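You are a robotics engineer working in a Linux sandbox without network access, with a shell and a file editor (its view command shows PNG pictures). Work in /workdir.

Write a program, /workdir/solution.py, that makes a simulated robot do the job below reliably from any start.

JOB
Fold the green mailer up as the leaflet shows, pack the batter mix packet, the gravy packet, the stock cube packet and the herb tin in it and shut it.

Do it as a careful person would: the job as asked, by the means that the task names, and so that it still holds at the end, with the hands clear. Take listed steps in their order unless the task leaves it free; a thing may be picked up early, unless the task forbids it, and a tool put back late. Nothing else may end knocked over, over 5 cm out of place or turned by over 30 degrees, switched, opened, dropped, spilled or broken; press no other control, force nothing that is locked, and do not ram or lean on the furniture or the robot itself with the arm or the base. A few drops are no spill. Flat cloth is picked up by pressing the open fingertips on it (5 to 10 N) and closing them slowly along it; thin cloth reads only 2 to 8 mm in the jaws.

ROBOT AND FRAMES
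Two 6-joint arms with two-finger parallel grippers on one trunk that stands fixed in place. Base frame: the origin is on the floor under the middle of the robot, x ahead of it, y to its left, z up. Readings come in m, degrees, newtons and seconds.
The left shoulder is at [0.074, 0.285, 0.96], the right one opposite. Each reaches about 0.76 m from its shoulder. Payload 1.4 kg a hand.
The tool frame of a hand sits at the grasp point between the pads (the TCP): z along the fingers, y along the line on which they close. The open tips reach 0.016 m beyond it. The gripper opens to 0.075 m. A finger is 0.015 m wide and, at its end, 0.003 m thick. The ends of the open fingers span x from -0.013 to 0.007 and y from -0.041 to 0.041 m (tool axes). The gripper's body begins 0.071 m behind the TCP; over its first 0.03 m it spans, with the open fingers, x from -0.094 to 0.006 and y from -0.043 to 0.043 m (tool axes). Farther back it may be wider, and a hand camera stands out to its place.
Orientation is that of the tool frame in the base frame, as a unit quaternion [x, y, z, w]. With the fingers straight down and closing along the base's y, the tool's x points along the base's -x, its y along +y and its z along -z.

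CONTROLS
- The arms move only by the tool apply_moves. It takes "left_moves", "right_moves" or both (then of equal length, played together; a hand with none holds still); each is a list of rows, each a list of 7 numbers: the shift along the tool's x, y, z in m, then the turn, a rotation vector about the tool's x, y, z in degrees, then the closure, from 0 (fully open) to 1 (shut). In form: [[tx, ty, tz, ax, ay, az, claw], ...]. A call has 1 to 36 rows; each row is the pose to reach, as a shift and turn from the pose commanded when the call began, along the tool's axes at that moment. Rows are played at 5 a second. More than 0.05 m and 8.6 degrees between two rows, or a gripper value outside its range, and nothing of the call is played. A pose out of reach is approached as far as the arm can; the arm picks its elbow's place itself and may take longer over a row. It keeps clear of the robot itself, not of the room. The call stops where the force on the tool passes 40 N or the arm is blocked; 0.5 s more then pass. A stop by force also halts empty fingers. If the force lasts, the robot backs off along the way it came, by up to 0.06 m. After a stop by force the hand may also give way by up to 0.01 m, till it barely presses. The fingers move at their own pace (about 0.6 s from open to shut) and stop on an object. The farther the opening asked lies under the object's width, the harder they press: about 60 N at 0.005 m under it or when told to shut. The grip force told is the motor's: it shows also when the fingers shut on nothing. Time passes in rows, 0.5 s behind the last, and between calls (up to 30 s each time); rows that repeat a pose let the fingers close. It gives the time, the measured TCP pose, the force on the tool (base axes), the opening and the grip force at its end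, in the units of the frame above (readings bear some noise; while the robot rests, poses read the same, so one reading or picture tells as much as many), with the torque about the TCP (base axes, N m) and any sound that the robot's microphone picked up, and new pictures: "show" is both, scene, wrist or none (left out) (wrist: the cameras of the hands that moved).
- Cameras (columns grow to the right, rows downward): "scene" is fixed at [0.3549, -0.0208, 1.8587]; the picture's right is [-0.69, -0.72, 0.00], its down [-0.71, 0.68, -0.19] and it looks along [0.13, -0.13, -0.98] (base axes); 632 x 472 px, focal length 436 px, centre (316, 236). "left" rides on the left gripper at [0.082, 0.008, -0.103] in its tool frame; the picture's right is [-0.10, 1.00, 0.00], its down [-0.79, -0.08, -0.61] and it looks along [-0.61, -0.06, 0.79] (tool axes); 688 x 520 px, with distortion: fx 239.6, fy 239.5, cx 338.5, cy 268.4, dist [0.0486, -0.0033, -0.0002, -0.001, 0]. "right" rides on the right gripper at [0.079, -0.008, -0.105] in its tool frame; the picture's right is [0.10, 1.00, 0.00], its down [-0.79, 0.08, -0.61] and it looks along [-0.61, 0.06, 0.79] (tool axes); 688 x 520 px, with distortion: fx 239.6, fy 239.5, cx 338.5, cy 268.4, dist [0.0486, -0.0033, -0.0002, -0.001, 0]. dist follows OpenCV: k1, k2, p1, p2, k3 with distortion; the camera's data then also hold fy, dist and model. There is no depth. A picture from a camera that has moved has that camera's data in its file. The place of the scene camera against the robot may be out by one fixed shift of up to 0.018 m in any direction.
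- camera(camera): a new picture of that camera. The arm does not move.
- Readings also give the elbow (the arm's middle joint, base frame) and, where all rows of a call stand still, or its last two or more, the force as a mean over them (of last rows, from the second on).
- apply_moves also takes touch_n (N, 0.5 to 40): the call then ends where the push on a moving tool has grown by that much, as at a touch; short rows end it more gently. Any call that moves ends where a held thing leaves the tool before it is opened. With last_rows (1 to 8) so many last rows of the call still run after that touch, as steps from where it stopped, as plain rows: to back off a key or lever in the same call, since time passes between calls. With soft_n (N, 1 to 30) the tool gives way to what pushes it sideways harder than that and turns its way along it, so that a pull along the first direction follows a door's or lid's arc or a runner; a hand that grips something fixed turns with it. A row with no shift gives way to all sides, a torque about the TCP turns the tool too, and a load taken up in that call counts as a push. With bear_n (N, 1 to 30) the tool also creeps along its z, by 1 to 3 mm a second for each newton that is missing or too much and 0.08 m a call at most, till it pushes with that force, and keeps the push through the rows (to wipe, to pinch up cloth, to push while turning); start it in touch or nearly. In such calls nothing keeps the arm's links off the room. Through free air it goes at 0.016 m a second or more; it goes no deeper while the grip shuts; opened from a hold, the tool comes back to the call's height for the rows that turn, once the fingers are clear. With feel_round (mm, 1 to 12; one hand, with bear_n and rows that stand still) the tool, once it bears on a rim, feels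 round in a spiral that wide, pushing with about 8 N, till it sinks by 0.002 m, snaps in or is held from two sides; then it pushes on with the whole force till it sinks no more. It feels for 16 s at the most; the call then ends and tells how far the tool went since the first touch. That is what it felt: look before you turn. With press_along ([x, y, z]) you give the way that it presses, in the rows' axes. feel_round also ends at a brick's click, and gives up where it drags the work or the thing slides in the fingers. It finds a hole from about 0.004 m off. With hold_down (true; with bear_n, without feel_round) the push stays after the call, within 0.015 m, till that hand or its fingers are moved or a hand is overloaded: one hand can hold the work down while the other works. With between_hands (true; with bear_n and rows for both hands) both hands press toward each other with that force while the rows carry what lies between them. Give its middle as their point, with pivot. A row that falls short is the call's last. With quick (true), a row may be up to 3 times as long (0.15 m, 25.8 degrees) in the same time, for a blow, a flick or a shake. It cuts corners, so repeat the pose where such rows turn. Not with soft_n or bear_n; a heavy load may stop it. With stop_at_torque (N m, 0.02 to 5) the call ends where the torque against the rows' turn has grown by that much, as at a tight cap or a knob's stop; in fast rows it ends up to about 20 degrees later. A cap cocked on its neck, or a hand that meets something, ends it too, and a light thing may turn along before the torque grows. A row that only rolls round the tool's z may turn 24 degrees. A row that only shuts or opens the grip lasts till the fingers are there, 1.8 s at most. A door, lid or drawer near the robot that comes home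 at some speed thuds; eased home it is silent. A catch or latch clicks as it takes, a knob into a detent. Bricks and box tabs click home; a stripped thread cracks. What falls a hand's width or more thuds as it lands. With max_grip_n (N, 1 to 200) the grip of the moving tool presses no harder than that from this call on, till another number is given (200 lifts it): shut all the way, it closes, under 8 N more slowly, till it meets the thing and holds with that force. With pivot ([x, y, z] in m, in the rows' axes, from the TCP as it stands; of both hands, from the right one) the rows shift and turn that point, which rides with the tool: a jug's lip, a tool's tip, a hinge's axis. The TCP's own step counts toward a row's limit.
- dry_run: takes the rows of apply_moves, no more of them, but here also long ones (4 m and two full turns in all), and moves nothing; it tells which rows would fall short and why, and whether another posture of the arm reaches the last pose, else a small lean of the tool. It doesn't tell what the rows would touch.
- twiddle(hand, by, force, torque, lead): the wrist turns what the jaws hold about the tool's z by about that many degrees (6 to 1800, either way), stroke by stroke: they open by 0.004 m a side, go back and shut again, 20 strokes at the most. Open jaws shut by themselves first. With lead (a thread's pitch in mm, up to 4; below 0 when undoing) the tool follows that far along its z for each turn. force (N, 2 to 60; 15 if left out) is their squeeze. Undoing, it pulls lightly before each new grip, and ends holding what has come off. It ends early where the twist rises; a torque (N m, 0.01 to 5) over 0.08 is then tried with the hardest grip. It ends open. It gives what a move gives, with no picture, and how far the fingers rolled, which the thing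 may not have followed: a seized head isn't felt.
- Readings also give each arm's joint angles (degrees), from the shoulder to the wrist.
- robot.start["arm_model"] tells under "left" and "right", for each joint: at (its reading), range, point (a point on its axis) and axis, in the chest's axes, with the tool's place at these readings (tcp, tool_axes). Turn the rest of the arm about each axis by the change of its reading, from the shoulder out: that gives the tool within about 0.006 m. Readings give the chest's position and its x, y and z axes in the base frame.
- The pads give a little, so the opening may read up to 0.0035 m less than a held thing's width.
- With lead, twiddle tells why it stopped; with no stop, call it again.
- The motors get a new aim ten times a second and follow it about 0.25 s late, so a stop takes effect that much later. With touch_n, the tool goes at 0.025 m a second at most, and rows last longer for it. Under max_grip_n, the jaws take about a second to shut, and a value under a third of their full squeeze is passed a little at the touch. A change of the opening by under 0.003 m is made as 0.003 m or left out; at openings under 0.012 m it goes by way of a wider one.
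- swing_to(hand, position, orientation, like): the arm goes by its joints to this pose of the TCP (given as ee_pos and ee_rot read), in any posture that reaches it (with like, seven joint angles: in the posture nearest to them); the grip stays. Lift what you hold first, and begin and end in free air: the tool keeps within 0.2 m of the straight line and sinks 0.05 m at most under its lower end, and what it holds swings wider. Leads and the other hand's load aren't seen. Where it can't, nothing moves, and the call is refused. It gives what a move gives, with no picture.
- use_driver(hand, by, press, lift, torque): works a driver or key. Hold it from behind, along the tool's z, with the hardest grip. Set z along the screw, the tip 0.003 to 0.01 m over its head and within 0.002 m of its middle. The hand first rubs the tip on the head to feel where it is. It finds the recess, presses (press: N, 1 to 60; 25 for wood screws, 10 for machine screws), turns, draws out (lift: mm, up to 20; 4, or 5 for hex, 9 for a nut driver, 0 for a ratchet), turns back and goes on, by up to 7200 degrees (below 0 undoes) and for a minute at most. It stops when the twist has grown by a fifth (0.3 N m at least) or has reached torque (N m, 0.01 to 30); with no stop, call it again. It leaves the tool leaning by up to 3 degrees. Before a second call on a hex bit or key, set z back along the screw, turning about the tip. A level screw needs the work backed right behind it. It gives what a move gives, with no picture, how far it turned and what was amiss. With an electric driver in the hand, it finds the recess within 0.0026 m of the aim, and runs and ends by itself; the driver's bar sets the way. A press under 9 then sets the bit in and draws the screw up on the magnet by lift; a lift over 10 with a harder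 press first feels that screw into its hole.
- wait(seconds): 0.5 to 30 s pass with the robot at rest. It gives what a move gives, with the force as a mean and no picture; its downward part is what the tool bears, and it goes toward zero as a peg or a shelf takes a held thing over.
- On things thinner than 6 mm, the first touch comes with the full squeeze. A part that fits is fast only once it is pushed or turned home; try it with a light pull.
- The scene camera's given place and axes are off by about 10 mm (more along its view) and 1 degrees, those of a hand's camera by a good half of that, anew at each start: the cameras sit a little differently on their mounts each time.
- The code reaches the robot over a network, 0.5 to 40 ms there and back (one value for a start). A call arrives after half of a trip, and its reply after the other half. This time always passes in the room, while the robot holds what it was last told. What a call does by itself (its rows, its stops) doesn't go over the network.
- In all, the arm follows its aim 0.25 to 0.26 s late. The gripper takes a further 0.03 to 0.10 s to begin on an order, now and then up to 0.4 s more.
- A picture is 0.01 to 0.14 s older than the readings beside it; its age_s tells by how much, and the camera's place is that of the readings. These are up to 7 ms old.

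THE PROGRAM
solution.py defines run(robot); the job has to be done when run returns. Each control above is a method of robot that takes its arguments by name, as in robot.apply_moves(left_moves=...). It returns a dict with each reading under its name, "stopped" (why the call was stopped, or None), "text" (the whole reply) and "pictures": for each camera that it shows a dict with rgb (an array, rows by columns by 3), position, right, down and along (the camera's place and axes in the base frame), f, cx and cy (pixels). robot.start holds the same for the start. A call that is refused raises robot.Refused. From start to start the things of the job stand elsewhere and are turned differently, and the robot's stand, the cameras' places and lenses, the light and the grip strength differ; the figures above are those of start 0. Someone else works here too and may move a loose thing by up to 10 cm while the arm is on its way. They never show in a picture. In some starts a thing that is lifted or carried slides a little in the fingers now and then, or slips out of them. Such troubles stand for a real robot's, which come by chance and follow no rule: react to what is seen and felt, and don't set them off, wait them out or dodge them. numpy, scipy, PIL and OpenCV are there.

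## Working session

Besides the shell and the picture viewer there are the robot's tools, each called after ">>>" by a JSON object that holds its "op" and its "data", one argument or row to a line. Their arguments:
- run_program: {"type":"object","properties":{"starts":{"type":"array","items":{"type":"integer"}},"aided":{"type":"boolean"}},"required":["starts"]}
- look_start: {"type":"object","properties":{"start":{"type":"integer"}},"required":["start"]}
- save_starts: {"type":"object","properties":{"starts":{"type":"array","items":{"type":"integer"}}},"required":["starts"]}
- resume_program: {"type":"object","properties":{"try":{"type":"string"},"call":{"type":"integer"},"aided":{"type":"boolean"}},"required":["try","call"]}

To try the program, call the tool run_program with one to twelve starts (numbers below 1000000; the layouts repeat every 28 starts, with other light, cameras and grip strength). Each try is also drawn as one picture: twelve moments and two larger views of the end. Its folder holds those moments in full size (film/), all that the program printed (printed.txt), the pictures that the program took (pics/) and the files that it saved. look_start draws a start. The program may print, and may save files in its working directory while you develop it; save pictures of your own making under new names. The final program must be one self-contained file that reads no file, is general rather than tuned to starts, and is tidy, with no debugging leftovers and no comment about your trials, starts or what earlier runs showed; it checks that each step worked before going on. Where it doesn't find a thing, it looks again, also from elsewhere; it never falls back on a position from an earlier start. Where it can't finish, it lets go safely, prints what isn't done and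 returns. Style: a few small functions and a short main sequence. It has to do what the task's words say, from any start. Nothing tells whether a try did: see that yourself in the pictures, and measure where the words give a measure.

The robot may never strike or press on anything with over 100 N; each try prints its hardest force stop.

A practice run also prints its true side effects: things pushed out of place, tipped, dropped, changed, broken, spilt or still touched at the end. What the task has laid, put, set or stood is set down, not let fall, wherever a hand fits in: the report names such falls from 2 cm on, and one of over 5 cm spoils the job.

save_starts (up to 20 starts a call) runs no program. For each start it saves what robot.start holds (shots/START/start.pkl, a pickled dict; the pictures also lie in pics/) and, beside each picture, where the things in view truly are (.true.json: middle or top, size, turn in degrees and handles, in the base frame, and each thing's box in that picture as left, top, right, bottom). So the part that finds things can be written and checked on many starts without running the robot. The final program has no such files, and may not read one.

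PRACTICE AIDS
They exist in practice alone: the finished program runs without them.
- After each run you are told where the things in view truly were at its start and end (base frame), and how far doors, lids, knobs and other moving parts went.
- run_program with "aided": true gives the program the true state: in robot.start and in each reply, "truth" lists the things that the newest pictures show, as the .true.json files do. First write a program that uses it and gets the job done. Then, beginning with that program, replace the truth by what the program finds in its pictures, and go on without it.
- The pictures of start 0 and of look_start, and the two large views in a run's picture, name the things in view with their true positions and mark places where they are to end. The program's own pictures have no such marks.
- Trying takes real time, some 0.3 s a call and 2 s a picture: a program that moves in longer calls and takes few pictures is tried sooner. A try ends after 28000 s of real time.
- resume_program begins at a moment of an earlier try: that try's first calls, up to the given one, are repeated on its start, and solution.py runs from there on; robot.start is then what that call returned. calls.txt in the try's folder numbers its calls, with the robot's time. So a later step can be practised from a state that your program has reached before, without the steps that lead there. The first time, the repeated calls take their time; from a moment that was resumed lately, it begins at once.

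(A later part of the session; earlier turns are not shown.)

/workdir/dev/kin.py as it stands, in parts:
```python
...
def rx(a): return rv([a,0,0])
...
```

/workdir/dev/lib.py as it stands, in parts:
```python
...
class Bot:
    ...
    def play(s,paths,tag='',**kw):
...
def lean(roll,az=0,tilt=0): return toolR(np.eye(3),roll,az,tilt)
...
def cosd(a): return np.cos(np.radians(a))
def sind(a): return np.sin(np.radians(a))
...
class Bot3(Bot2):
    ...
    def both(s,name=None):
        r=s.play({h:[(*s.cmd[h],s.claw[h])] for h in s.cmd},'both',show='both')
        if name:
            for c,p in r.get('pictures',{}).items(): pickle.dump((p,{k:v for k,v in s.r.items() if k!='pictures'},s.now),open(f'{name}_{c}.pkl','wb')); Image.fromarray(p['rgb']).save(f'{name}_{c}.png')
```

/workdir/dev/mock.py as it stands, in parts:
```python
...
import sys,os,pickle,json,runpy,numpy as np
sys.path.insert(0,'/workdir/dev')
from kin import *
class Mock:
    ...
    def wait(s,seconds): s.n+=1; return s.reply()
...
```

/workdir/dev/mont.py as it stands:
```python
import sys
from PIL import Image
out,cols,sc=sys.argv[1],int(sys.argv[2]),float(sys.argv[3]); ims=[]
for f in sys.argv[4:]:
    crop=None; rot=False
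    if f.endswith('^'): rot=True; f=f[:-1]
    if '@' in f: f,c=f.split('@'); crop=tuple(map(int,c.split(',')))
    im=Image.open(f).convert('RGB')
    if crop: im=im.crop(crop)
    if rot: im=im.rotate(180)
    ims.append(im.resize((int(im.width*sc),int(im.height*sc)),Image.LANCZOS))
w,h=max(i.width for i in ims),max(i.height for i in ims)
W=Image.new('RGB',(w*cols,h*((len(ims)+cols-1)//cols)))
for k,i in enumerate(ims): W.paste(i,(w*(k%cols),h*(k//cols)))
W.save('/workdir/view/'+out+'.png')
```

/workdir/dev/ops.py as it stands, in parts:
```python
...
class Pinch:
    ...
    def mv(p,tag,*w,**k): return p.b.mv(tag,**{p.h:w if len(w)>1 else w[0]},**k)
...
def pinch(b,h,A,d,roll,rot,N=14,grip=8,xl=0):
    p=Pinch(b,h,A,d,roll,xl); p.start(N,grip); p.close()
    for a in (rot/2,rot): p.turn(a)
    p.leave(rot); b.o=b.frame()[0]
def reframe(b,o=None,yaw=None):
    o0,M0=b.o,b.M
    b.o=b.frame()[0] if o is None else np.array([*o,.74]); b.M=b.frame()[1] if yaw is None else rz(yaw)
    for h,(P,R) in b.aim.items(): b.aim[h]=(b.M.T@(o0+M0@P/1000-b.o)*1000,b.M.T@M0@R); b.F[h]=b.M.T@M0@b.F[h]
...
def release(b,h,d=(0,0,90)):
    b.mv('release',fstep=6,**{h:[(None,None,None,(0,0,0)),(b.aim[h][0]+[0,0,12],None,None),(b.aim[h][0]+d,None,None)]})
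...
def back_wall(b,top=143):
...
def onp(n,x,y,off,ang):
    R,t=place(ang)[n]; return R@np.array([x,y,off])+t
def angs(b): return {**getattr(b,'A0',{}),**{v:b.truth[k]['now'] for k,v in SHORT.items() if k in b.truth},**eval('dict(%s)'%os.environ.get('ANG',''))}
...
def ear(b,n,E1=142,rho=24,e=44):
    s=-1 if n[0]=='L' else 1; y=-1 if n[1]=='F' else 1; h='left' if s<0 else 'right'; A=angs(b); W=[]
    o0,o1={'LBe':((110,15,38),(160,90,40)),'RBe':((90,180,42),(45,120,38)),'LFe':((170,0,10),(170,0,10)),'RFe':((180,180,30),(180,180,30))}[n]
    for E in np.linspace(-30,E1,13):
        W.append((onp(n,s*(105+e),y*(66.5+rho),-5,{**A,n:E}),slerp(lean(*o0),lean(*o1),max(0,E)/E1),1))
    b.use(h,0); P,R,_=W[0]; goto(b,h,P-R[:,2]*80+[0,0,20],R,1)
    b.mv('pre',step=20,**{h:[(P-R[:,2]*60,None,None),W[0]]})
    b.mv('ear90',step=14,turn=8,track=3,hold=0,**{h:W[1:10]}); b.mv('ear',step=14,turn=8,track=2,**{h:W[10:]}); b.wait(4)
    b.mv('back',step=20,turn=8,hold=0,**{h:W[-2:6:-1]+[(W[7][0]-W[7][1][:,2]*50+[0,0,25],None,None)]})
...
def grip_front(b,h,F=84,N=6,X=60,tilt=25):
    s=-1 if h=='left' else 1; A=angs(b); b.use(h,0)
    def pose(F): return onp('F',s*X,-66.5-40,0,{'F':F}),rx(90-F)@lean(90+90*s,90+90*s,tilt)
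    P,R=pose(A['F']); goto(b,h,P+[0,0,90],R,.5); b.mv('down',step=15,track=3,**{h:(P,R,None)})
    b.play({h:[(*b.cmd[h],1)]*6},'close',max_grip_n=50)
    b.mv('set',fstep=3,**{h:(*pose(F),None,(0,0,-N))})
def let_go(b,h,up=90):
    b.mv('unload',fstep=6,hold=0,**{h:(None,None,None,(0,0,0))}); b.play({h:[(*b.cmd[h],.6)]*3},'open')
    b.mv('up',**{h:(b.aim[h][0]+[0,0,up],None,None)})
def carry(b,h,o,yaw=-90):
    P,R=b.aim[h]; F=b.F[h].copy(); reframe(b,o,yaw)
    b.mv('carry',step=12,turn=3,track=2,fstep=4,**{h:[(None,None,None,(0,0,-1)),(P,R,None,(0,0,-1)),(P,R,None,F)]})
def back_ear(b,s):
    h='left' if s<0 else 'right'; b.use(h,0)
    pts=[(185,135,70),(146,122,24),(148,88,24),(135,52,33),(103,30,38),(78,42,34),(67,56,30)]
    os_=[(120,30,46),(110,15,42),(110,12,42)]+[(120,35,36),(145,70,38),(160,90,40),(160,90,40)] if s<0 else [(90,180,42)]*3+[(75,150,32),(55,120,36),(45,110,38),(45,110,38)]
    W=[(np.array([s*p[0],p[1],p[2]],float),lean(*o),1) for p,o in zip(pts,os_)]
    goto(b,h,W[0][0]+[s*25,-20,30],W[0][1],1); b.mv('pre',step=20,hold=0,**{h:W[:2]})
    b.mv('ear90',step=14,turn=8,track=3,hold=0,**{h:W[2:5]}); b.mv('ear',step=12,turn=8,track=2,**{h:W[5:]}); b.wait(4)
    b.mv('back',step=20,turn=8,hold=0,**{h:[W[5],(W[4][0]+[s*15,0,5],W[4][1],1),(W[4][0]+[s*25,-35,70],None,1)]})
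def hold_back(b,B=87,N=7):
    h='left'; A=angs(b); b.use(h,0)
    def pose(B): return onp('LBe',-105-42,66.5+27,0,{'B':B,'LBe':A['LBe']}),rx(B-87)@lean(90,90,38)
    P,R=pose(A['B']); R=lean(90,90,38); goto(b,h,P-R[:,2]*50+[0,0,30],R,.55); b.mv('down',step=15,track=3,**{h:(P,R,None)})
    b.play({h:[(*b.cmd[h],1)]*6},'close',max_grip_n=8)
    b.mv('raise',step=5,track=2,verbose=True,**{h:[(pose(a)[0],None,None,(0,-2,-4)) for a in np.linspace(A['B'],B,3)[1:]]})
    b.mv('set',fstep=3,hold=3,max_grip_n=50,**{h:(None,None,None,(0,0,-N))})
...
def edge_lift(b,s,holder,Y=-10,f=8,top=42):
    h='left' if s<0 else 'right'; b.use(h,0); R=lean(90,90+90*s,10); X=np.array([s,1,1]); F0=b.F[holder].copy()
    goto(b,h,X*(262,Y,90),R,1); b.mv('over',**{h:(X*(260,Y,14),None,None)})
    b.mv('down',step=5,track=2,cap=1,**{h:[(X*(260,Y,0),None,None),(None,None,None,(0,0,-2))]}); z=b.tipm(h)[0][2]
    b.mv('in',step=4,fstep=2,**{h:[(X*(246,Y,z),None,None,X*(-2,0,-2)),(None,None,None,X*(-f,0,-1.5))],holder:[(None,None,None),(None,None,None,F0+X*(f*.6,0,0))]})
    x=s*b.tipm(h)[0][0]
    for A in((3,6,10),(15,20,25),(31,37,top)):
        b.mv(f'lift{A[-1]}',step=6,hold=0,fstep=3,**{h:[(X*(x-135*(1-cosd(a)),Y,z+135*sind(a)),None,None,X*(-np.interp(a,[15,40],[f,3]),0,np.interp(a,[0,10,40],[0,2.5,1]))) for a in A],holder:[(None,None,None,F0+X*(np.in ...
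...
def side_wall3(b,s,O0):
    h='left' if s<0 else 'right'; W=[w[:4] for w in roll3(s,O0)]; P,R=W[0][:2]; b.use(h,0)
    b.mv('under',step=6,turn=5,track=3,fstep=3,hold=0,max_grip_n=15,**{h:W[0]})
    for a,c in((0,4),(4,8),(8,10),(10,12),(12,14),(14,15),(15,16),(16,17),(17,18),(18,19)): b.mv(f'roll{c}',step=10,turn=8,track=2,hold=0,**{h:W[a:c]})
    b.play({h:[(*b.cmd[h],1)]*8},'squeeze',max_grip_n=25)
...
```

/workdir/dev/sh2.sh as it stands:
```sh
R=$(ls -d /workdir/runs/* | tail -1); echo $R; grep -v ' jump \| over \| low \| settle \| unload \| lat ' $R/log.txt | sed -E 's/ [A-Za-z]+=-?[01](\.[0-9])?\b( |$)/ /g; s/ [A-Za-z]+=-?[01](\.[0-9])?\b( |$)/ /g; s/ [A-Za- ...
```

```bash
cd /workdir; bash dev/sh2.sh 40 | sed -E 's/ [A-Za-z]+=-?0\.[0-9]//g; s/ R[FB]e=[0-9.]+//g; s/ LW=[0-9.]+//'
```

```text
/workdir/runs/070_start21
#319 open | l(-103 25.1 27.9) e(-2 -1 -3) F(0 -1 1) g30 | M(0 0 2 y-0 t0) F=83.4 B=73.2 LFe=89.4 LBe=90  
#320 up | l(-103 26.4 100.6) e(-2 0 0) F(0 0 -2) g30 | M(0 0 1 y-0 t0) F=83.4 LFe=89.4 LBe=90  
#321  | l(-151 4.4 129.2) e(0 -2 -1) F(1 1 0) g30 | M(0 0 2 y-0 t0) F=83.5 LFe=89.4 LBe=90  
#322 F90 | r(75 -62.0 38.0) e(2 4 -4) F(2 -2 5) g2 | M(3 6 1 y-0 t0) F=90.2 LFe=89.3 LBe=90  
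#323 both | l(-151 4.2 129.0) e(1 -2 -2) F(0 0 -1) g30 | r(75 -62.0 38.0) e(2 4 -3) F(1 -2 4) g2 | M(3 6 1 y-0 t0) F=90.3 LFe=89.3 LBe=90  
#325 goto | l(-127 13.6 137.2) e(-1 -3 -1) F(0 -1 0) g66 | M(3 6 1 y-0 t0) F=90.4 LFe=89.3 LBe=90  
#327 both | l(-106 14.3 75.2) e(0 -2 -3) F(0 -1 2) g66 | r(75 -62.0 38.0) e(2 4 -3) F(1 -3 3) g2 | M(3 6 1 y-0 t0) F=90.4 LFe=89.3 LBe=90  
#330 touch | l(-103 14.4 69.5) e(3 -2 1) F(0 -4 5) g66 | M(3 6 1 y-0 t0) F=90.4 LFe=89.3 LBe=93.5  
#331 both | l(-103 14.4 69.5) e(3 -2 1) F(1 -3 6) g66 | r(75 -61.9 37.9) e(2 4 -4) F(1 -2 4) g2 | M(3 6 1 y-0 t0) F=90.4 LFe=89.3 LBe=93.6  
#332 raise | l(-105 12.6 67.4) e(1 3 1) F(-1 0 5) g66 | M(3 6 1 y-0 t0) F=90.4 LFe=89.3 LBe=94.5  
#333 raise | l(-106 2.8 63.9) e(0 0 0) F(0 2 6) g66 | M(3 6 1 y-0 t0) F=90.4 LFe=88.5 LBe=93.9  
#334 raise | l(-108 1.8 64.4) e(-2 5 4) F(1 4 6) g66 | M(3 6 2 y-0 t0) F=90.4 LFe=85.8 LBe=93.3  
#335 raise | l(-108 1.5 64.6) e(-2 5 4) F(-1 5 7) g66 | M(3 6 2 y-0 t0) F=90.4 LFe=85.6 LBe=93.3  
#336 set | l(-108 2.0 63.7) e(-2 5 3) F(-1 2 12) g66 | M(3 6 1 y-0 t0) F=90.5 LFe=85.6 LBe=93.3  
#337 both | l(-108 2.0 63.7) e(-2 5 3) F(0 2 14) g66 | r(75 -61.8 37.9) e(2 4 -4) F(1 -1 4) g2 | M(3 6 1 y-0 t0) F=90.5 LFe=85.5 LBe=93.3  
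#339 open | r(76 -65.0 37.9) e(3 1 -4) F(2 -1 0) g30 | M(3 6 1 y-0 t0) F=90.6 LFe=85.5 LBe=93.3  
#340 up | r(75 -62.4 125.4) e(2 3 -6) F(1 0 -2) g30 | M(3 6 1 y-0 t0) F=90.7 B=75.2 LFe=85.5 LBe=93.3  
#341 both | l(-108 2.1 63.6) e(-2 6 3) F(-1 1 14) g65 | r(76 -63.3 125.3) e(3 2 -6) F(-1 0 -1) g30 | M(3 6 1 y-0 t0) F=90.7 B=75.2 LFe=85.5 LBe=93.3  
#343 goto | r(259 -2.3 94.1) e(-3 8 4) F(0 1 0) g0 | M(3 6 2 y-0 t0) F=90.8 B=75.1 LFe=85.4 LBe=93.2  
#347 down | r(260 -11.3 -0.7) e(0 -1 -1) F(0 0 4) g0 | M(3 6 2 y-0 t0) F=90.8 B=75.1 LFe=85.3 LBe=93.2  
#348 in | l(-106 1.9 64.0) e(0 5 4) F(-2 3 12) g65 | r(246 -11.9 0.4) e(0 -2 1) F(8 -1 4) g0 | M(3 6 1 y-0 t0) F=90.9 B=75 LFe=85.4 LBe=93.2  
#349 lift10 | l(-106 1.4 63.9) e(0 5 3) F(-1 1 12) g66 | r(237 -3.9 28.0) e(-7 6 5) F(6 0 0) g0 | M(-2 7 2 y1 t0) F=91.6 B=75.3 LFe=94.7 LBe=99.8 RO=3.4 RT=8.5 RI=8.2  
#350 lift25 | l(-106 0.4 63.7) e(0 4 3) F(-2 2 12) g66 | r(220 -1.9 60.2) e(-13 8 4) F(4 0 0) g0 | M(-3 7 1 y1 t0) F=90.8 LFe=96.6 LBe=99.7 RO=10.7 RT=19.2 RI=14.5  
#351 lift42 | l(-106 -1.5 64.0) e(0 2 4) F(-2 1 14) g66 | r(201 -3.9 91.6) e(-11 6 2) F(1 1 -2) g0 | M(-2 6 2 y1 t0) F=89.1 LFe=96.9 LBe=97.7 RO=28.5 RT=19 RI=11.7  
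#354 under | r(207 -10.8 80.9) e(10 1 -3) F(2 1 2) g0 | M(-1 3 1 y-1 t0) F=89.4 LFe=96.9 LBe=95.6 RO=24 RT=18.6 RI=11.6  
#358 roll4 | r(153 -11.3 104.8) e(-5 0 1) F(2 0 1) g11 | M(-1 3 1 y-1 t0) LFe=97 LBe=95.6 RO=50.1 RT=31.9 RI=10.4  
#362 roll8 | r(112 -10.0 99.8) e(3 -2 -3) F(3 -1 1) g40 | M(-1 3 1 y-1 t0) LFe=97.1 LBe=95.7 RO=87.2 RT=24.9 RI=6.4  
#364 roll10 | r(97 -9.8 83.2) e(-1 -4 -4) F(3 -3 2) g56 | M(-1 3 1 y-1 t0) LFe=97.2 LBe=95.7 RO=90.4 RT=49.2 RI=12.8  
#366 roll12 | r(96 -10.0 66.4) e(4 -4 -1) F(3 -3 5) g64 | M(-1 3 1 y-1 t0) LFe=97.2 LBe=95.7 RO=90.4 RT=50.9 RI=42.5  
#368 roll14 | r(93 -3.7 50.5) e(-2 4 4) F(0 -2 5) g67 | M(-1 3 1 y-1 t0) LFe=97.3 LBe=95.7 RO=90.2 RT=37.1 RI=79.4  
#369 roll15 | r(90 -1.3 44.9) e(-5 7 8) F(0 -2 6) g64 | M(-1 3 1 y-1 t0) F=89.5 LFe=97.3 LBe=95.7 RO=88.6 RT=34.3 RI=89.5  
#370 roll16 | r(89 -1.1 38.9) e(-10 9 13) F(1 -2 7) g58 | M(-1 3 1 y-1 t0) F=89.7 LFe=97.3 LBe=95.7 RO=88.7 RT=32.1 RI=97.1  
#371 roll17 | r(86 -1.7 34.8) e(-15 9 17) F(-1 -2 8) g48 | M(-1 3 1 y-1 t0) F=89.8 LFe=97.2 LBe=95.7 RO=89 RT=30.6 RI=103.1  
#372 roll18 | r(87 -2.5 33.2) e(-17 9 18) F(0 -2 13) g45 | M(-1 3 1 y-1 t0) F=90 LFe=97.2 LBe=95.7 RO=89.1 RT=30.5 RI=106.2  
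#373 roll19 | r(89 -2.9 31.5) e(-18 9 17) F(-3 -3 13) g43 | M(-1 3 1 y-1 t0) F=90.1 LFe=97.1 LBe=95.6 RO=89.2 RT=31.3 RI=107.9  
#374 squeeze | r(94 -2.5 30.8) e(-14 9 16) F(-4 -2 13) g34 | M(-1 3 1 y-1 t0) F=90.5 LFe=97 LBe=95.7 RO=89.4 RT=35.7 RI=112.1  
#375 both | l(-106 -0.3 63.2) e(0 3 3) F(1 3 11) g65 | r(95 -2.8 30.4) e(-12 9 16) F(-3 -2 12) g30 | M(-1 3 1 y-1 t0) F=90.6 LFe=96.9 LBe=95.7 RO=89.4 RT=38.3 RI=113  
#376 open | r(100 -3.6 19.7) e(-8 8 5) F(-4 1 7) g38 | M(-1 3 1 y-1 t0) F=91 LFe=96.8 LBe=95.7 RO=89.4 RT=46 RI=112.3  
#377 both | l(-106 -0.1 63.1) e(0 3 3) F(1 3 13) g65 | r(102 -4.6 16.1) e(-5 7 2) F(-5 1 6) g38 | M(-1 3 1 y-1 t0) LFe=96.8 LBe=95.7 RO=89.5 RT=49.1 RI=112.7  
```

```bash
cd /workdir; R=runs/070_start21; python3 dev/mont.py e70 2 1.0 $R/e0_left.png $R/h_left.png $R/h_right.png $R/s6_left.png
```

```text
(no output)
```

View /workdir/view/e70.png

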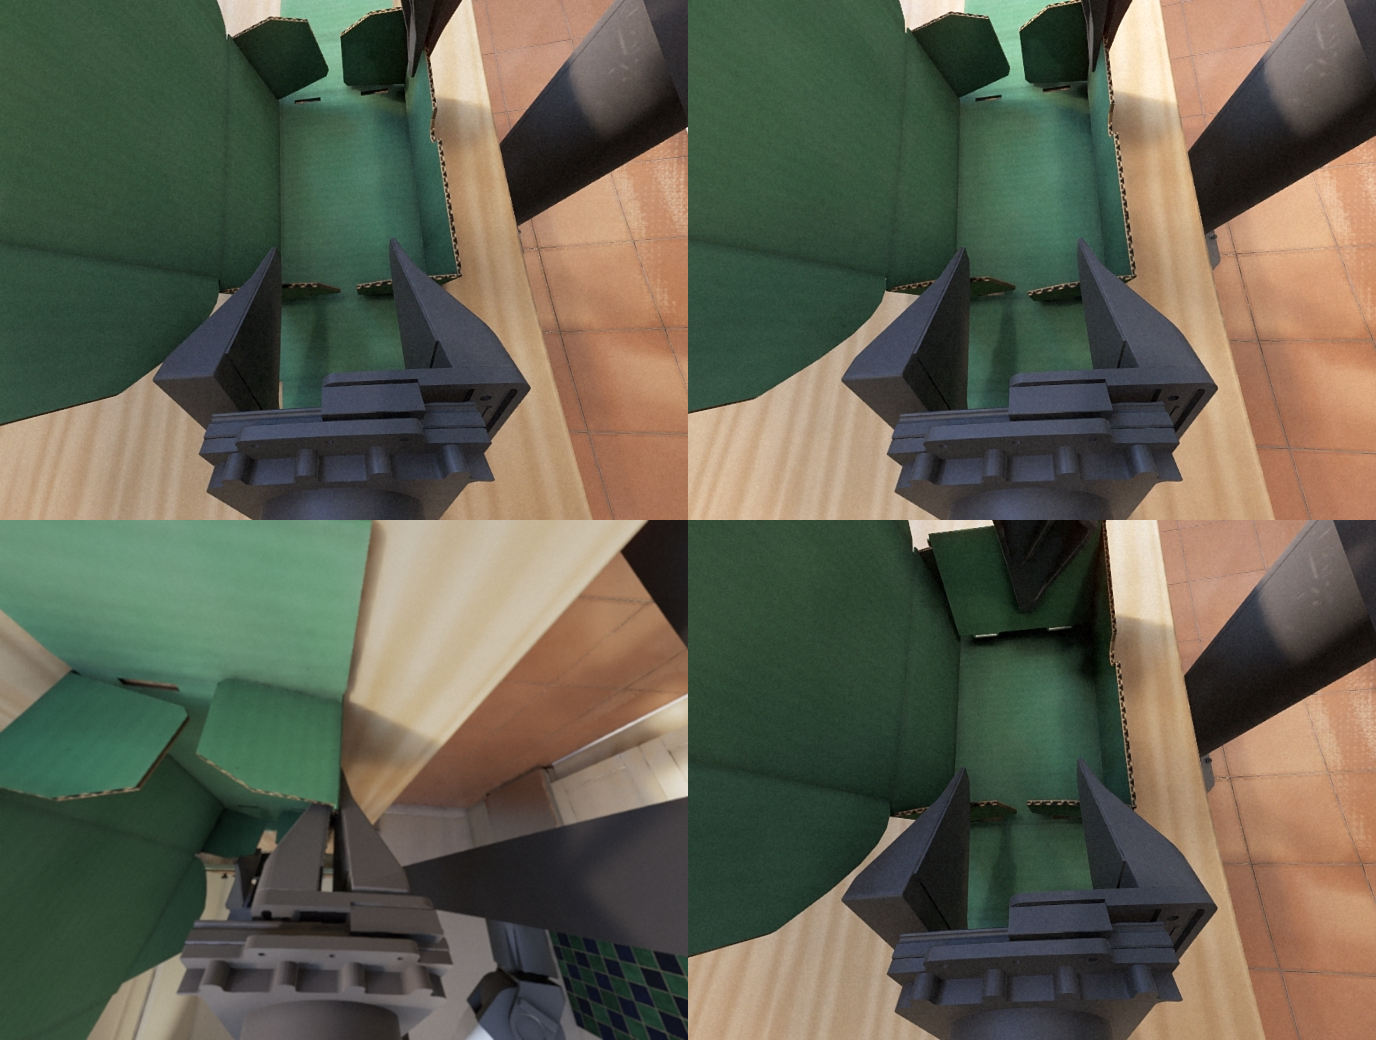

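```bash
cd /workdir; for d in runs/0*; do [ -f $d/log.txt ] && grep -l -E ' (F|B)=1(4[4-9]|[5-7][0-9])' $d/log.txt; done; for f in $(grep -l -E ' (F|B)=1(4[4-9]|[5-7][0-9])' runs/*/log.txt | tail -3); do echo $f; grep -v 'PLATFORM\|SHORT' $f | grep -A3 -B1 -E ' (F|B)=1(4[4-9]|[5-7][0-9])' | sed -E 's/ [A-Za-z]+=-?[01](\.[0-9])?\b//g; s/ r\([-0-9 ]*\) F/ F/g' | cut -c1-220 | head -14; done
```

```text
runs/044_start21/log.txt
runs/044_start21/log.txt
#169 arc100 | l(-75 -82.7 51.3) e(-5 -19 0) F(-2 -7 7) g0 | M(-2 10 1 y-1 t0) F=71 B=77.8 RI=21.8  
#173 arc160 | l(-70 -13.8 32.1) e(0 8 8) F(-3 -6 20) g0 | M(-2 12 1 y-2 t0) F=147.3 B=77.6 LFe=-27.2 RFe=-27.2 RI=21.8  
#174 wait | l(-70 -10.5 26.4) e(0 11 2) F(-3 -3 10) g0 | r(82 19.9 2.2) e(2 -5 -1) F(1 -3 23) g0 | M(-2 12 1 y-2 t0) F=155.8 B=77.6 LFe=-60.5 RFe=-60.5 RI=21.8  
#175 back | l(-67 -80.8 97.3) e(3 1 -3) F(-2 0 -1) g0 | M(-2 12 1 y-2 t0) F=88.9 B=77.6 Lid=6.5 LFe=-29.8 RFe=-29.8 RI=21.8  
#176 release | r(108 6.2 116.4) e(-2 1 3) F(-1 1 0) g0 | M(-2 12 1 y-2 t0) F=88.9 Lid=6.5 LFe=-29.8 RFe=-29.8 RI=21.8  
#177  | l(-127 -39.9 143.4) e(3 0 -7) F(0 0 -1) g0 | r(200 -39.1 149.6) e(0 1 0) F(-1 1 0) g0 | M(0 0 1 y-2 t0) LW=24.7 LFe=-29.8 RFe=-29.8 LI=62.2 RI=21.8  
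```

```bash
cd /workdir; cat > solution.py <<'E'
import sys,time; sys.path.insert(0,'/workdir/dev')
from ops import *
@guard
def run(robot):
    b=Bot3(robot,'/workdir/runs/065_start21/st/317.pkl')
    b.mv('F90',fstep=2,right=(onp('F',73,-106.5,0,{'F':91}),rx(-1)@lean(180,180,30),None,(0,1,-5)))
    b.mv('deep',step=4,turn=3,fstep=3,hold=2,track=2,cap=5,max_grip_n=4,left=((-104,11,20),lean(90,90,46),None,(0,-2,-4)))
    b.mv('set',fstep=3,hold=4,max_grip_n=50,left=[(None,None,None,(0,-2,-4))]*4+[(None,None,None,(0,0,-12))]); b.both('h')
    let_go(b,'right'); b.both()
    if angs(b)['F']<86 or angs(b)['B']<86: return
    edge_lift(b,1,'left'); side_wall3(b,1,32); b.both('s6')
    b.mv('unload',right=(None,None,None,(0,0,0)))
    b.play({'right':[(*b.cmd['right'],.5)]*4},'open'); b.both('s7')
E
ANG=F=91,B=87 python3 dev/mock.py 21 /workdir/runs/065_start21/st/r317.pkl; grep -A1 '!\|EXC' /tmp/mock/log.txt | head -5 | cut -c1-200
```

```text
mock done 48 calls 51 s
```

>>> {"op": "resume_program", "data": {
  "try": "065_start21",
  "call": 317,
  "aided": true
}}

```text
start 21: the program ran to its end; ended at 489 s after 11 calls; force stops 0; side effects: kit box left back ear is still touched; picture: runs/071_start21/film.png
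truly, at the start (base frame, m): green mailer middle [0.414, 0.092, 0.741], turned -101.0 degrees; batter mix packet middle [0.533, -0.244, 0.755], turned -33.0 degrees; green mailer inside top [0.418, 0.091, 0.743], turned -101.0 degrees; gravy packet middle [0.489, -0.304, 0.754], turned -38.0 degrees; stock cube packet middle [0.445, -0.363, 0.753], turned -34.0 degrees; herb tin middle [0.401, -0.423, 0.754], turned -39.0 degrees; green mailer right front ear middle [0.291, -0.021, 0.741], turned to -0.0 degrees (shut 90.0, open 0.0); green mailer front wall middle [0.317, 0.112, 0.741], turned to 0.0 degrees (shut 90.0, open 0.0); green mailer right outer wall middle [0.386, -0.046, 0.741], turned to 0.0 degrees (shut 90.0, open 0.0); green mailer right wall top middle [0.378, -0.081, 0.741], turned to 0.0 degrees (shut 90.0, open 0.0); green mailer right inner wall middle [0.371, -0.116, 0.741], turned to 0.0 degrees (shut 90.0, open 0.0); green mailer right back ear middle [0.483, -0.06, 0.741], turned to 0.0 degrees (shut 90.0, open 0.0); small steel tray middle [0.469, -0.331, 0.746], turned -36.0 degrees; green mailer left front ear middle [0.345, 0.243, 0.741], turned to -0.0 degrees (shut 90.0, open 0.0); green mailer back wall middle [0.511, 0.072, 0.741], turned to -0.0 degrees (shut 90.0, open 0.0); green mailer left outer wall middle [0.442, 0.23, 0.741], turned to 0.0 degrees (shut 90.0, open 0.0)
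truly, at the end (base frame, m): green mailer middle [0.374, 0.164, 0.741], turned -89.0 degrees; batter mix packet middle [0.533, -0.244, 0.755], turned -33.0 degrees; green mailer inside top [0.378, 0.164, 0.743], turned -89.0 degrees; gravy packet middle [0.489, -0.304, 0.754], turned -38.0 degrees; stock cube packet middle [0.445, -0.363, 0.753], turned -34.0 degrees; herb tin middle [0.401, -0.423, 0.754], turned -39.0 degrees; green mailer left back ear middle [0.407, 0.27, 0.772], turned to 89.2 degrees (shut 90.0, open 0.0); green mailer left outer wall middle [0.371, 0.305, 0.742], turned to 0.1 degrees (shut 90.0, open 0.0); green mailer left front ear middle [0.331, 0.268, 0.776], turned to 89.3 degrees (shut 90.0, open 0.0); green mailer left wall top middle [0.37, 0.341, 0.742], turned to -0.2 degrees (shut 90.0, open 0.0); green mailer right front ear middle [0.336, 0.054, 0.776], turned to 82.2 degrees (shut 90.0, open 0.0); green mailer left inner wall middle [0.369, 0.376, 0.742], turned to 0.8 degrees (shut 90.0, open 0.0); green mailer left lid wing middle [0.426, 0.285, 0.873], turned to 18.7 degrees (shut 90.0, open 0.0); green mailer back wall middle [0.44, 0.165, 0.774], turned to 92.0 degrees (shut 90.0, open 0.0); green mailer front wall middle [0.303, 0.162, 0.773], turned to 82.3 degrees (shut 90.0, open 0.0); green mailer right lid wing middle [0.44, 0.044, 0.873], turned to 0.0 degrees (shut 90.0, open 0.0)
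truly, parts that move: green mailer right front ear turns from 90 (shut) to 0 (open) degrees: -0 at the start, -0 to 82.2 on the way, 82.2 at the end; green mailer front wall turns from 90 (shut) to 0 (open) degrees: 0 at the start, 0 to 91.4 on the way, 82.3 at the end; green mailer right outer wall turns from 90 (shut) to 0 (open) degrees: 0 at the start, 0 to 0.3 on the way, 0.3 at the end; green mailer right wall top turns from 90 (shut) to 0 (open) degrees: 0 at the start, 0 to 0 on the way, 0 at the end; green mailer right inner wall turns from 90 (shut) to 0 (open) degrees: 0 at the start, 0 to 0 on the way, 0 at the end; green mailer right back ear turns from 90 (shut) to 0 (open) degrees: 0 at the start, 0 to 88.2 on the way, 88.2 at the end; green mailer left front ear turns from 90 (shut) to 0 (open) degrees: -0 at the start, -0 to 89.4 on the way, 89.3 at the end; green mailer back wall turns from 90 (shut) to 0 (open) degrees: -0 at the start, -0 to 92 on the way, 92 at the end
```

```bash
cd /workdir; bash dev/sh2.sh 40 | sed -E 's/ [A-Za-z]+=-?0\.[0-9]//g; s/ [LR][FB]e=[0-9.]+//g; s/ LW=[0-9.]+//'
```

```text
/workdir/runs/071_start21
#318 F90 | r(73 -66.9 38.1) e(0 -1 -3) F(0 -2 3) g2 | M(0 0 1 y-0 t0) F=90.8  
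#322 deep | l(-104 17.3 26.1) e(0 6 6) F(-1 4 5) g3 | M(-0 -3 1 y1 t0) F=91.4  
#323 set | l(-106 15.1 24.3) e(-2 4 4) F(-1 -2 19) g2 | M(-0 -3 1 y1 t0) F=91.4  
#324 both | l(-106 15.2 24.3) e(-2 4 4) F(-1 -2 19) g2 | r(74 -67.6 37.8) e(1 -2 -4) F(0 -2 3) g2 | M(-0 -3 1 y1 t0) F=91.4  
#326 open | r(74 -68.2 38.9) e(1 -2 -3) F(2 -1 0) g30 | M(-0 -3 1 y1 t0) F=82.3  
#327 up | r(73 -66.2 128.1) e(0 0 -3) F(0 -1 -1) g30 | M(-0 -3 1 y1 t0) F=82.3 B=92  
#328 both | l(-105 15.4 24.5) e(-1 4 4) F(-1 -2 18) g2 | r(74 -67.0 127.8) e(1 -1 -4) F(0 0 -2) g30 | M(-0 -3 1 y1 t0) F=82.3 B=92  
```

```bash
cd /workdir; cat runs/064_start21/solution.py runs/065_start21/solution.py; grep -v 'PLATFORM\|SHORT' runs/064_start21/log.txt | sed -E 's/ [A-Za-z]+=-?[01](\.[0-9])?\b//g; s/ r\([-0-9 ]*\) F/ F/g' | grep -B8 -A1 '^#175' | cut -c1-200
```

```text
import sys,time; sys.path.insert(0,'/workdir/dev')
from ops import *
@guard
def run(robot):
    b=Bot3(robot,'/workdir/runs/061_start21/st/44.pkl'); h='left'
    b.jump('right',(560,-60,220),lean(90))
    for E,d,xl in(((243,0),0,15),((-243,0),180,0)):
        for N in(20,26):
            if pinch2(b,h,E,d,90,42,N,9,xl,y=30,need=67): break
    pinch2(b,h,(-152,208),180,90,45,14,8,-20)
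    pinch2(b,h,(-40,-131),-90,0,34,16,11,12); b.both('s1')
    if angs(b)['F']<10: return
    front_wall2(b); b.mv(left=((-60,-20,160),None,0)); b.both('s2')
import sys,time; sys.path.insert(0,'/workdir/dev')
from ops import *
PL=((-170,-10,170),lean(140,12,35),1); PR=((200,-40,150),lean(160,170,35),1)
@guard
def run(robot):
    b=Bot3(robot,'/workdir/runs/064_start21/st/175.pkl'); h='left'; reframe(b); b.A0=dict(F=81,B=75)
    b.mv(right=((220,-40,150),None,None))
    pinch(b,h,(-88,208),180,90,48,xl=-20,grip=10); b.both()
    if angs(b)['LW']<15: return
    back_wall(b); reframe(b); b.mv(left=PL,right=PR); b.both('s1')
    grip_front(b,'left',X=85,tilt=33); carry(b,'left',(.385,.164)); b.both(); reframe(b)
    ear(b,'RFe',152); b.both(); reframe(b); back_ear(b,1); b.mv(right=PR); b.both('s2')
    let_go(b,'left'); b.mv(left=PL); reframe(b)
    grip_front(b,'right',X=73,tilt=30); b.both(); reframe(b)
    ear(b,'LFe',152); b.both(); reframe(b); back_ear(b,-1); b.both('s3'); reframe(b)
    hold_back(b,N=14); let_go(b,'right'); b.mv(right=((220,-20,150),lean(90,180,35),1)); b.both('s4'); reframe(b)
    edge_lift(b,1,'left'); b.both('s5'); reframe(b)
    if angs(b)['RO']<10: return
    side_wall3(b,1,angs(b)['RO']); b.both('s6')
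    b.play({'right':[(*b.cmd['right'],.5)]*4},'open'); b.both('s7')
   GAP! 11
#164 arc85 | l(-28 -65.9 59.6) e(-1 5 5) F(-1 -5 1) g75 | M(0 3 1 y-0 t0) F=87.9  
#167 arc110 | l(-28 -34.1 53.0) e(2 16 0) F(2 -2 3) g75 | M(0 3 1 y-0 t0) F=122.7  
#170 arc139 | l(-29 -23.5 40.8) e(1 3 2) F(1 -2 9) g75 | M(0 3 1 y-0 t0) F=140.1 LFe=-10 RFe=-10  
#171 wait | l(-29 -22.9 40.0) e(1 4 2) F(0 -3 8) g75 | r(43 27.7 -1.5) e(3 -2 -5) F(1 0 20) g0 | M(0 3 1 y-1 t0) F=141.2 LFe=-13.1 RFe=-13.1  
#172 back | l(-29 -94.2 99.0) e(-1 -1 -2) F(-1 0 -1) g75 | M(0 3 1 y-1 t0) F=81.8  
#173 release | r(66 10.5 115.7) e(-4 0 3) F(-1 1 0) g0 | M(0 3 1 y-1 t0) F=81.8  
#174  | l(-62 -20.8 156.4) e(-2 -1 -4) F(-1 -2 0) g75 | M(0 0 1 y-1 t0) F=81.8  
#175 both | l(-63 -22.7 156.5) e(-3 -3 -4) F(-2 -1 0) g75 | r(66 6.8 114.6) e(-4 -3 2) F(-1 1 0) g0 | M(0 0 1 y-1 t0) F=81.8  
```

```bash
cd /workdir; sed -i 's/for E in np.linspace(-30,E1,13):/for E in np.linspace(-42,E1,13):/' dev/ops.py; cat > solution.py <<'E'
import sys,time; sys.path.insert(0,'/workdir/dev')
from ops import *
PL=((-170,-10,170),lean(140,12,35),1); PR=((200,-40,150),lean(160,170,35),1)
@guard
def run(robot):
    b=Bot3(robot,'/workdir/runs/064_start21/st/171.pkl'); h='left'; b.A0=dict(F=87,B=75)
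    arc=lambda a,f:((-30,-66.5-54*cosd(a-2),1.5+54*sind(a-2)),None,0,f*np.array([0,sind(a),cosd(a)]))
    for k,f in enumerate((7,9,11,13,15)):
        b.mv('more',step=4,hold=3,keep=True,left=arc(150,f))
        if angs(b)['F']>149: break
    b.wait(4); b.mv('back',step=15,fstep=4,left=[arc(a,0) for a in(130,100,85,70)]+[(arc(70,0)[0]+np.array([0,-5,50]),None,None)])
    release(b,'right',(30,-20,110)); reframe(b); b.mv(left=((-60,-20,160),None,0)); b.both('s0')
    b.mv(right=((220,-40,150),None,None))
    pinch(b,h,(-88,208),180,90,48,xl=-20,grip=10); b.both()
    if angs(b)['LW']<15: return
    back_wall(b); reframe(b); b.mv(left=PL,right=PR); b.both('s1')
    grip_front(b,'left',F=88,X=85,tilt=33); carry(b,'left',(.385,.164)); b.both(); reframe(b)
    ear(b,'RFe',152); b.both(); reframe(b); back_ear(b,1); b.mv(right=PR); b.both('s2')
    let_go(b,'left'); b.mv(left=PL); reframe(b)
    grip_front(b,'right',F=88,X=73,tilt=30); b.both(); reframe(b)
    ear(b,'LFe',152); b.both(); reframe(b); back_ear(b,-1); b.both('s3'); reframe(b)
    hold_back(b,N=14); let_go(b,'right'); b.mv(right=((220,-20,150),lean(90,180,35),1)); b.both('s4'); reframe(b)
    edge_lift(b,1,'left')
    if angs(b)['RO']<10: return
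    side_wall3(b,1,32); b.both('s6')
    b.mv('unload',right=(None,None,None,(0,0,0)))
    b.play({'right':[(*b.cmd['right'],.5)]*4},'open'); b.both('s7')
E
ANG=F=87,B=77,LW=20,RO=20 python3 dev/mock.py 21 /workdir/runs/064_start21/st/r171.pkl; grep -A1 'IK!\|EXC' /tmp/mock/log.txt | head -5 | cut -c1-200
```

```text
mock done 194 calls 233 s
```

>>> {"op": "resume_program", "data": {
  "try": "064_start21",
  "call": 171,
  "aided": true
}}

```text
start 21: the program ran to its end; ended at 541 s after 193 calls; force stops 0; side effects: kit box left front ear is still touched; kit box left back ear is still touched; picture: runs/072_start21/film.png
truly, at the start (base frame, m): green mailer middle [0.414, 0.092, 0.741], turned -101.0 degrees; batter mix packet middle [0.533, -0.244, 0.755], turned -33.0 degrees; green mailer inside top [0.418, 0.091, 0.743], turned -101.0 degrees; gravy packet middle [0.489, -0.304, 0.754], turned -38.0 degrees; stock cube packet middle [0.445, -0.363, 0.753], turned -34.0 degrees; herb tin middle [0.401, -0.423, 0.754], turned -39.0 degrees; green mailer right front ear middle [0.291, -0.021, 0.741], turned to -0.0 degrees (shut 90.0, open 0.0); green mailer front wall middle [0.317, 0.112, 0.741], turned to 0.0 degrees (shut 90.0, open 0.0); green mailer right outer wall middle [0.386, -0.046, 0.741], turned to 0.0 degrees (shut 90.0, open 0.0); green mailer right wall top middle [0.378, -0.081, 0.741], turned to 0.0 degrees (shut 90.0, open 0.0); green mailer right inner wall middle [0.371, -0.116, 0.741], turned to 0.0 degrees (shut 90.0, open 0.0); green mailer right back ear middle [0.483, -0.06, 0.741], turned to 0.0 degrees (shut 90.0, open 0.0); small steel tray middle [0.469, -0.331, 0.746], turned -36.0 degrees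; green mailer left front ear middle [0.345, 0.243, 0.741], turned to -0.0 degrees (shut 90.0, open 0.0); green mailer back wall middle [0.511, 0.072, 0.741], turned to -0.0 degrees (shut 90.0, open 0.0); green mailer left outer wall middle [0.442, 0.23, 0.741], turned to 0.0 degrees (shut 90.0, open 0.0)
truly, at the end (base frame, m): green mailer middle [0.377, 0.161, 0.742], turned -90.0 degrees; batter mix packet middle [0.533, -0.244, 0.755], turned -33.0 degrees; gravy packet middle [0.489, -0.304, 0.754], turned -38.0 degrees; stock cube packet middle [0.445, -0.363, 0.753], turned -34.0 degrees; herb tin middle [0.401, -0.423, 0.754], turned -39.0 degrees; green mailer right outer wall middle [0.377, 0.053, 0.774], turned to 89.9 degrees (shut 90.0, open 0.0); green mailer right inner wall middle [0.377, 0.06, 0.777], turned to 109.3 degrees (shut 90.0, open 0.0); green mailer right front ear middle [0.339, 0.056, 0.774], turned to 89.6 degrees (shut 90.0, open 0.0); green mailer left back ear middle [0.413, 0.266, 0.773], turned to 89.8 degrees (shut 90.0, open 0.0); green mailer right wall top middle [0.377, 0.056, 0.808], turned to 69.4 degrees (shut 90.0, open 0.0); green mailer left front ear middle [0.338, 0.267, 0.774], turned to 87.1 degrees (shut 90.0, open 0.0); green mailer left outer wall middle [0.376, 0.302, 0.742], turned to 0.4 degrees (shut 90.0, open 0.0); green mailer left wall top middle [0.376, 0.338, 0.742], turned to -0.4 degrees (shut 90.0, open 0.0); green mailer left lid wing middle [0.437, 0.281, 0.873], turned to 18.9 degrees (shut 90.0, open 0.0); green mailer left inner wall middle [0.376, 0.373, 0.742], turned to 0.5 degrees (shut 90.0, open 0.0); green mailer front wall middle [0.309, 0.161, 0.774], turned to 87.4 degrees (shut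 90.0, open 0.0)
truly, parts that move: green mailer right front ear turns from 90 (shut) to 0 (open) degrees: -0 at the start, -59.5 to 160.4 on the way, 89.6 at the end; green mailer front wall turns from 90 (shut) to 0 (open) degrees: 0 at the start, 0 to 155.4 on the way, 87.4 at the end; green mailer right outer wall turns from 90 (shut) to 0 (open) degrees: 0 at the start, -0.5 to 90.4 on the way, 89.9 at the end; green mailer right wall top turns from 90 (shut) to 0 (open) degrees: 0 at the start, -0.4 to 98.7 on the way, 69.4 at the end; green mailer right inner wall turns from 90 (shut) to 0 (open) degrees: 0 at the start, 0 to 109.3 on the way, 109.3 at the end; green mailer right back ear turns from 90 (shut) to 0 (open) degrees: 0 at the start, -1.5 to 155.1 on the way, 89.6 at the end; green mailer left front ear turns from 90 (shut) to 0 (open) degrees: -0 at the start, -59.5 to 150.4 on the way, 87.1 at the end; green mailer back wall turns from 90 (shut) to 0 (open) degrees: -0 at the start, -0 to 107.7 on the way, 89.3 at the end
```

```bash
cd /workdir; bash dev/sh2.sh 400 | grep 'more\|both\|roll\|squeeze\|open\|lift\|STOP\|EXC' | sed -E 's/ [A-Za-z]+=-?0\.[0-9]//g; s/ LW=[0-9.]+//; /both/s/\| [lr]\([^|]*//g'
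```

```text
#172 more | l(-29 -18.1 33.3) e(1 3 3) F(-1 -4 16) g75 | M(0 3 1 y-1 t0) F=150 LFe=-37.7 RFe=-37.7  
#177 both | M(0 0 1 y0 t0) F=91.1 LFe=-29.9 RFe=-29.9  
#190 open | l(-103 209.7 13.2) e(-15 2 11) F(-8 -2 18) g73 | M(-3 1 2 y1 t0) RFe=-29.9  
#194 both | M(0 0 2 y1 t0) RFe=-29.9  
#242 both | M(0 0 2 y0 t0) LFe=-29.9 RFe=-29.9  
#255 both | M(1 -19 3 y-0 t1) F=92.9 LFe=-12.4 RFe=-29.9  
#265 both | M(-2 6 2 y1 t0) F=92.1 LFe=-11 RFe=106.1  
#278 both | M(1 -0 2 y-1 t0) F=91.8 LFe=-12.2 RFe=90.3  
#280 open | l(-84 -65.7 42.2) e(1 -12 1) F(-1 1 1) g30 | M(1 -0 2 y-1 t0) F=91.5 LFe=-20.1 RFe=90.3  
#289 both | M(0 4 2 y-0 t0) F=87.8 B=60.1 LFe=-20.2 RFe=90.3 RBe=89.8  
#299 both | M(0 0 1 y-0 t0) F=87.5 LFe=87 RFe=90.3 RBe=89.8  
#312 both | M(0 0 1 y-0 t0) F=87.4 LFe=87 RFe=90.3 LBe=93.3 RBe=89.8  
#325 open | r(71 -71.0 40.7) e(-2 1 -1) F(-2 2 -1) g30 | M(0 0 1 y-0 t0) F=87.4 LFe=87.5 RFe=90.3 LBe=89.8 RBe=89.8  
#328 both | M(0 0 1 y-0 t0) F=87.4 B=89.4 LFe=87.5 LBe=89.9  
#335 lift10 | l(-102 21.4 27.8) e(1 -5 -3) F(-6 -1 21) g2 | r(237 -10.1 26.0) e(-2 0 3) F(7 -1 0) g0 | M(0 0 1 y-0 t0) B=89.4 LFe=88 LBe=90.5 RO=2.3 RT=8.8 RI=8.5  
#336 lift25 | l(-102 21.5 27.8) e(0 -5 -3) F(-4 -1 21) g2 | r(222 -10.2 59.1) e(-6 0 3) F(4 0 1) g0 | M(0 0 1 y-0 t0) B=89.4 LFe=88 LBe=90.6 RO=8.7 RT=21.6 RI=14.6  
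#337 lift42 | l(-103 21.2 27.6) e(0 -5 -3) F(-2 -2 23) g2 | r(201 -10.1 90.6) e(-5 0 1) F(2 0 -1) g0 | M(0 0 1 y-0 t0) B=89.4 LFe=88 LBe=90.5 RO=25.1 RT=24.1 RI=13.7  
#344 roll4 | r(155 -10.1 105.0) e(-3 1 1) F(3 -1 1) g11 | M(0 0 1 y-0 t0) LFe=88 RFe=90.3 LBe=90.4 RO=50.5 RT=32 RI=9  
#348 roll8 | r(112 -11.7 100.6) e(3 -4 -2) F(2 -1 2) g40 | M(0 0 1 y-0 t0) LFe=88 RFe=90.3 LBe=90.4 RBe=89.8 RO=87.5 RT=26.2 RI=5.9  
#350 roll10 | r(98 -10.8 81.5) e(0 -5 -5) F(3 -2 3) g56 | M(0 0 1 y-0 t0) LFe=88 RFe=90.3 LBe=90.4 RBe=90.2 RO=90.4 RT=52.8 RI=11.6  
#352 roll12 | r(96 -10.6 62.8) e(4 -4 -4) F(2 -2 3) g64 | M(0 0 1 y-0 t0) LFe=88 RFe=90.3 LBe=90.4 RBe=90.2 RO=90.4 RT=83.7 RI=10.8  
#354 roll14 | r(95 -1.3 50.5) e(0 6 4) F(1 -1 4) g64 | M(0 0 1 y-0 t0) LFe=87.9 RFe=90.2 LBe=90.4 RBe=90 RO=89.4 RT=98.6 RI=14.8  
#355 roll15 | r(91 -1.0 44.6) e(-4 8 8) F(1 0 3) g64 | M(0 0 1 y-0 t0) LFe=88 RFe=90.1 LBe=90.4 RBe=89.9 RO=89.4 RT=98.7 RI=21.5  
#356 roll16 | r(101 -4.3 27.5) e(2 6 1) F(1 -1 2) g59 | M(0 0 1 y-0 t0) LFe=87.9 RFe=89.7 LBe=90.4 RBe=89.7 RO=89.3 RT=98.5 RI=49.1  
#357 roll17 | r(104 -9.0 19.0) e(3 2 1) F(0 1 2) g47 | M(0 0 1 y-0 t0) LFe=87.9 RFe=89.5 LBe=90.4 RBe=89.5 RO=89.1 RT=98 RI=63.3  
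#358 roll18 | r(99 -9.8 18.9) e(-5 2 3) F(-1 0 1) g33 | M(2 -0 2 y-0 t0) LFe=87.5 RFe=89.5 LBe=90.1 RBe=89.5 RO=89.1 RT=97.9 RI=63.4  
#359 roll19 | r(99 -8.8 18.7) e(-8 3 4) F(-1 0 2) g26 | M(3 1 1 y-0 t0) LFe=87.1 RFe=89.5 LBe=89.8 RBe=89.5 RO=89.1 RT=96.3 RI=65.6  
#360 squeeze | r(100 -8.5 19.1) e(-7 4 5) F(2 -1 7) g23 | M(3 1 1 y-0 t0) LFe=87.1 RFe=89.6 LBe=89.8 RBe=89.6 RO=89.5 RT=86.9 RI=78.2  
#361 both | M(3 1 1 y-0 t0) F=87.4 LFe=87.1 RFe=89.6 LBe=89.8 RO=89.9 RT=70.9 RI=109.2  
#363 open | r(105 -7.8 20.2) e(-2 4 6) F(-1 -1 0) g38 | M(3 1 2 y-0 t0) F=87.4 LFe=87.1 RFe=89.6 LBe=89.8 RO=89.9 RT=69.4 RI=109.3  
#364 both | M(3 1 2 y-0 t0) F=87.4 LFe=87.1 RFe=89.6 LBe=89.8 RO=89.9 RT=69.4 RI=109.3  
```

```bash
cd /workdir; python3 - <<'E'
import pickle
keys=set()
for n in range(355,365):
    r=pickle.load(open(f'/workdir/runs/072_start21/st/r{n}.pkl','rb')); new=set(r)-keys; keys|=set(r); print(n,new if n>355 else '',r['text'].split('\n')[-1][:200], r['right_gripper_force'])
E
R=runs/072_start21; python3 dev/mont.py e72 2 1.0 $R/s7_left.png $R/s7_right.png $R/s0_left.png $R/s1_left.png
```

```text
355  chest axes: [[1.0, 0.0, 0.0003], [0.0, 1.0, 0.0001], [-0.0003, -0.0001, 1.0]] 0.3
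356 set() chest axes: [[1.0, 0.0, 0.0003], [0.0, 1.0, 0.0001], [-0.0003, -0.0001, 1.0]] 0.8
357 set() chest axes: [[1.0, 0.0, 0.0003], [0.0, 1.0, 0.0001], [-0.0003, -0.0001, 1.0]] 1.1
358 set() chest axes: [[1.0, 0.0, 0.0003], [0.0, 1.0, 0.0001], [-0.0003, -0.0001, 1.0]] 1.6
359 set() chest axes: [[1.0, 0.0, 0.0003], [0.0, 1.0, 0.0001], [-0.0003, -0.0001, 1.0]] 12.9
360 {'right_mean force', 'left_mean force'} chest axes: [[1.0, 0.0, 0.0004], [0.0, 1.0, 0.0002], [-0.0004, -0.0002, 1.0]] 21.1
361 {"left joints allow a turn about the tool's z of"} chest axes: [[1.0, 0.0, 0.0004], [0.0, 1.0, 0.0002], [-0.0004, -0.0002, 1.0]] 23.9
362 set() chest axes: [[1.0, 0.0, 0.0004], [0.0, 1.0, 0.0002], [-0.0004, -0.0002, 1.0]] 22.2
363 set() chest axes: [[1.0, 0.0, 0.0004], [0.0, 1.0, 0.0002], [-0.0004, -0.0002, 1.0]] 0.1
364 set() chest axes: [[1.0, 0.0, 0.0004], [0.0, 1.0, 0.0002], [-0.0004, -0.0002, 1.0]] 0.0
```

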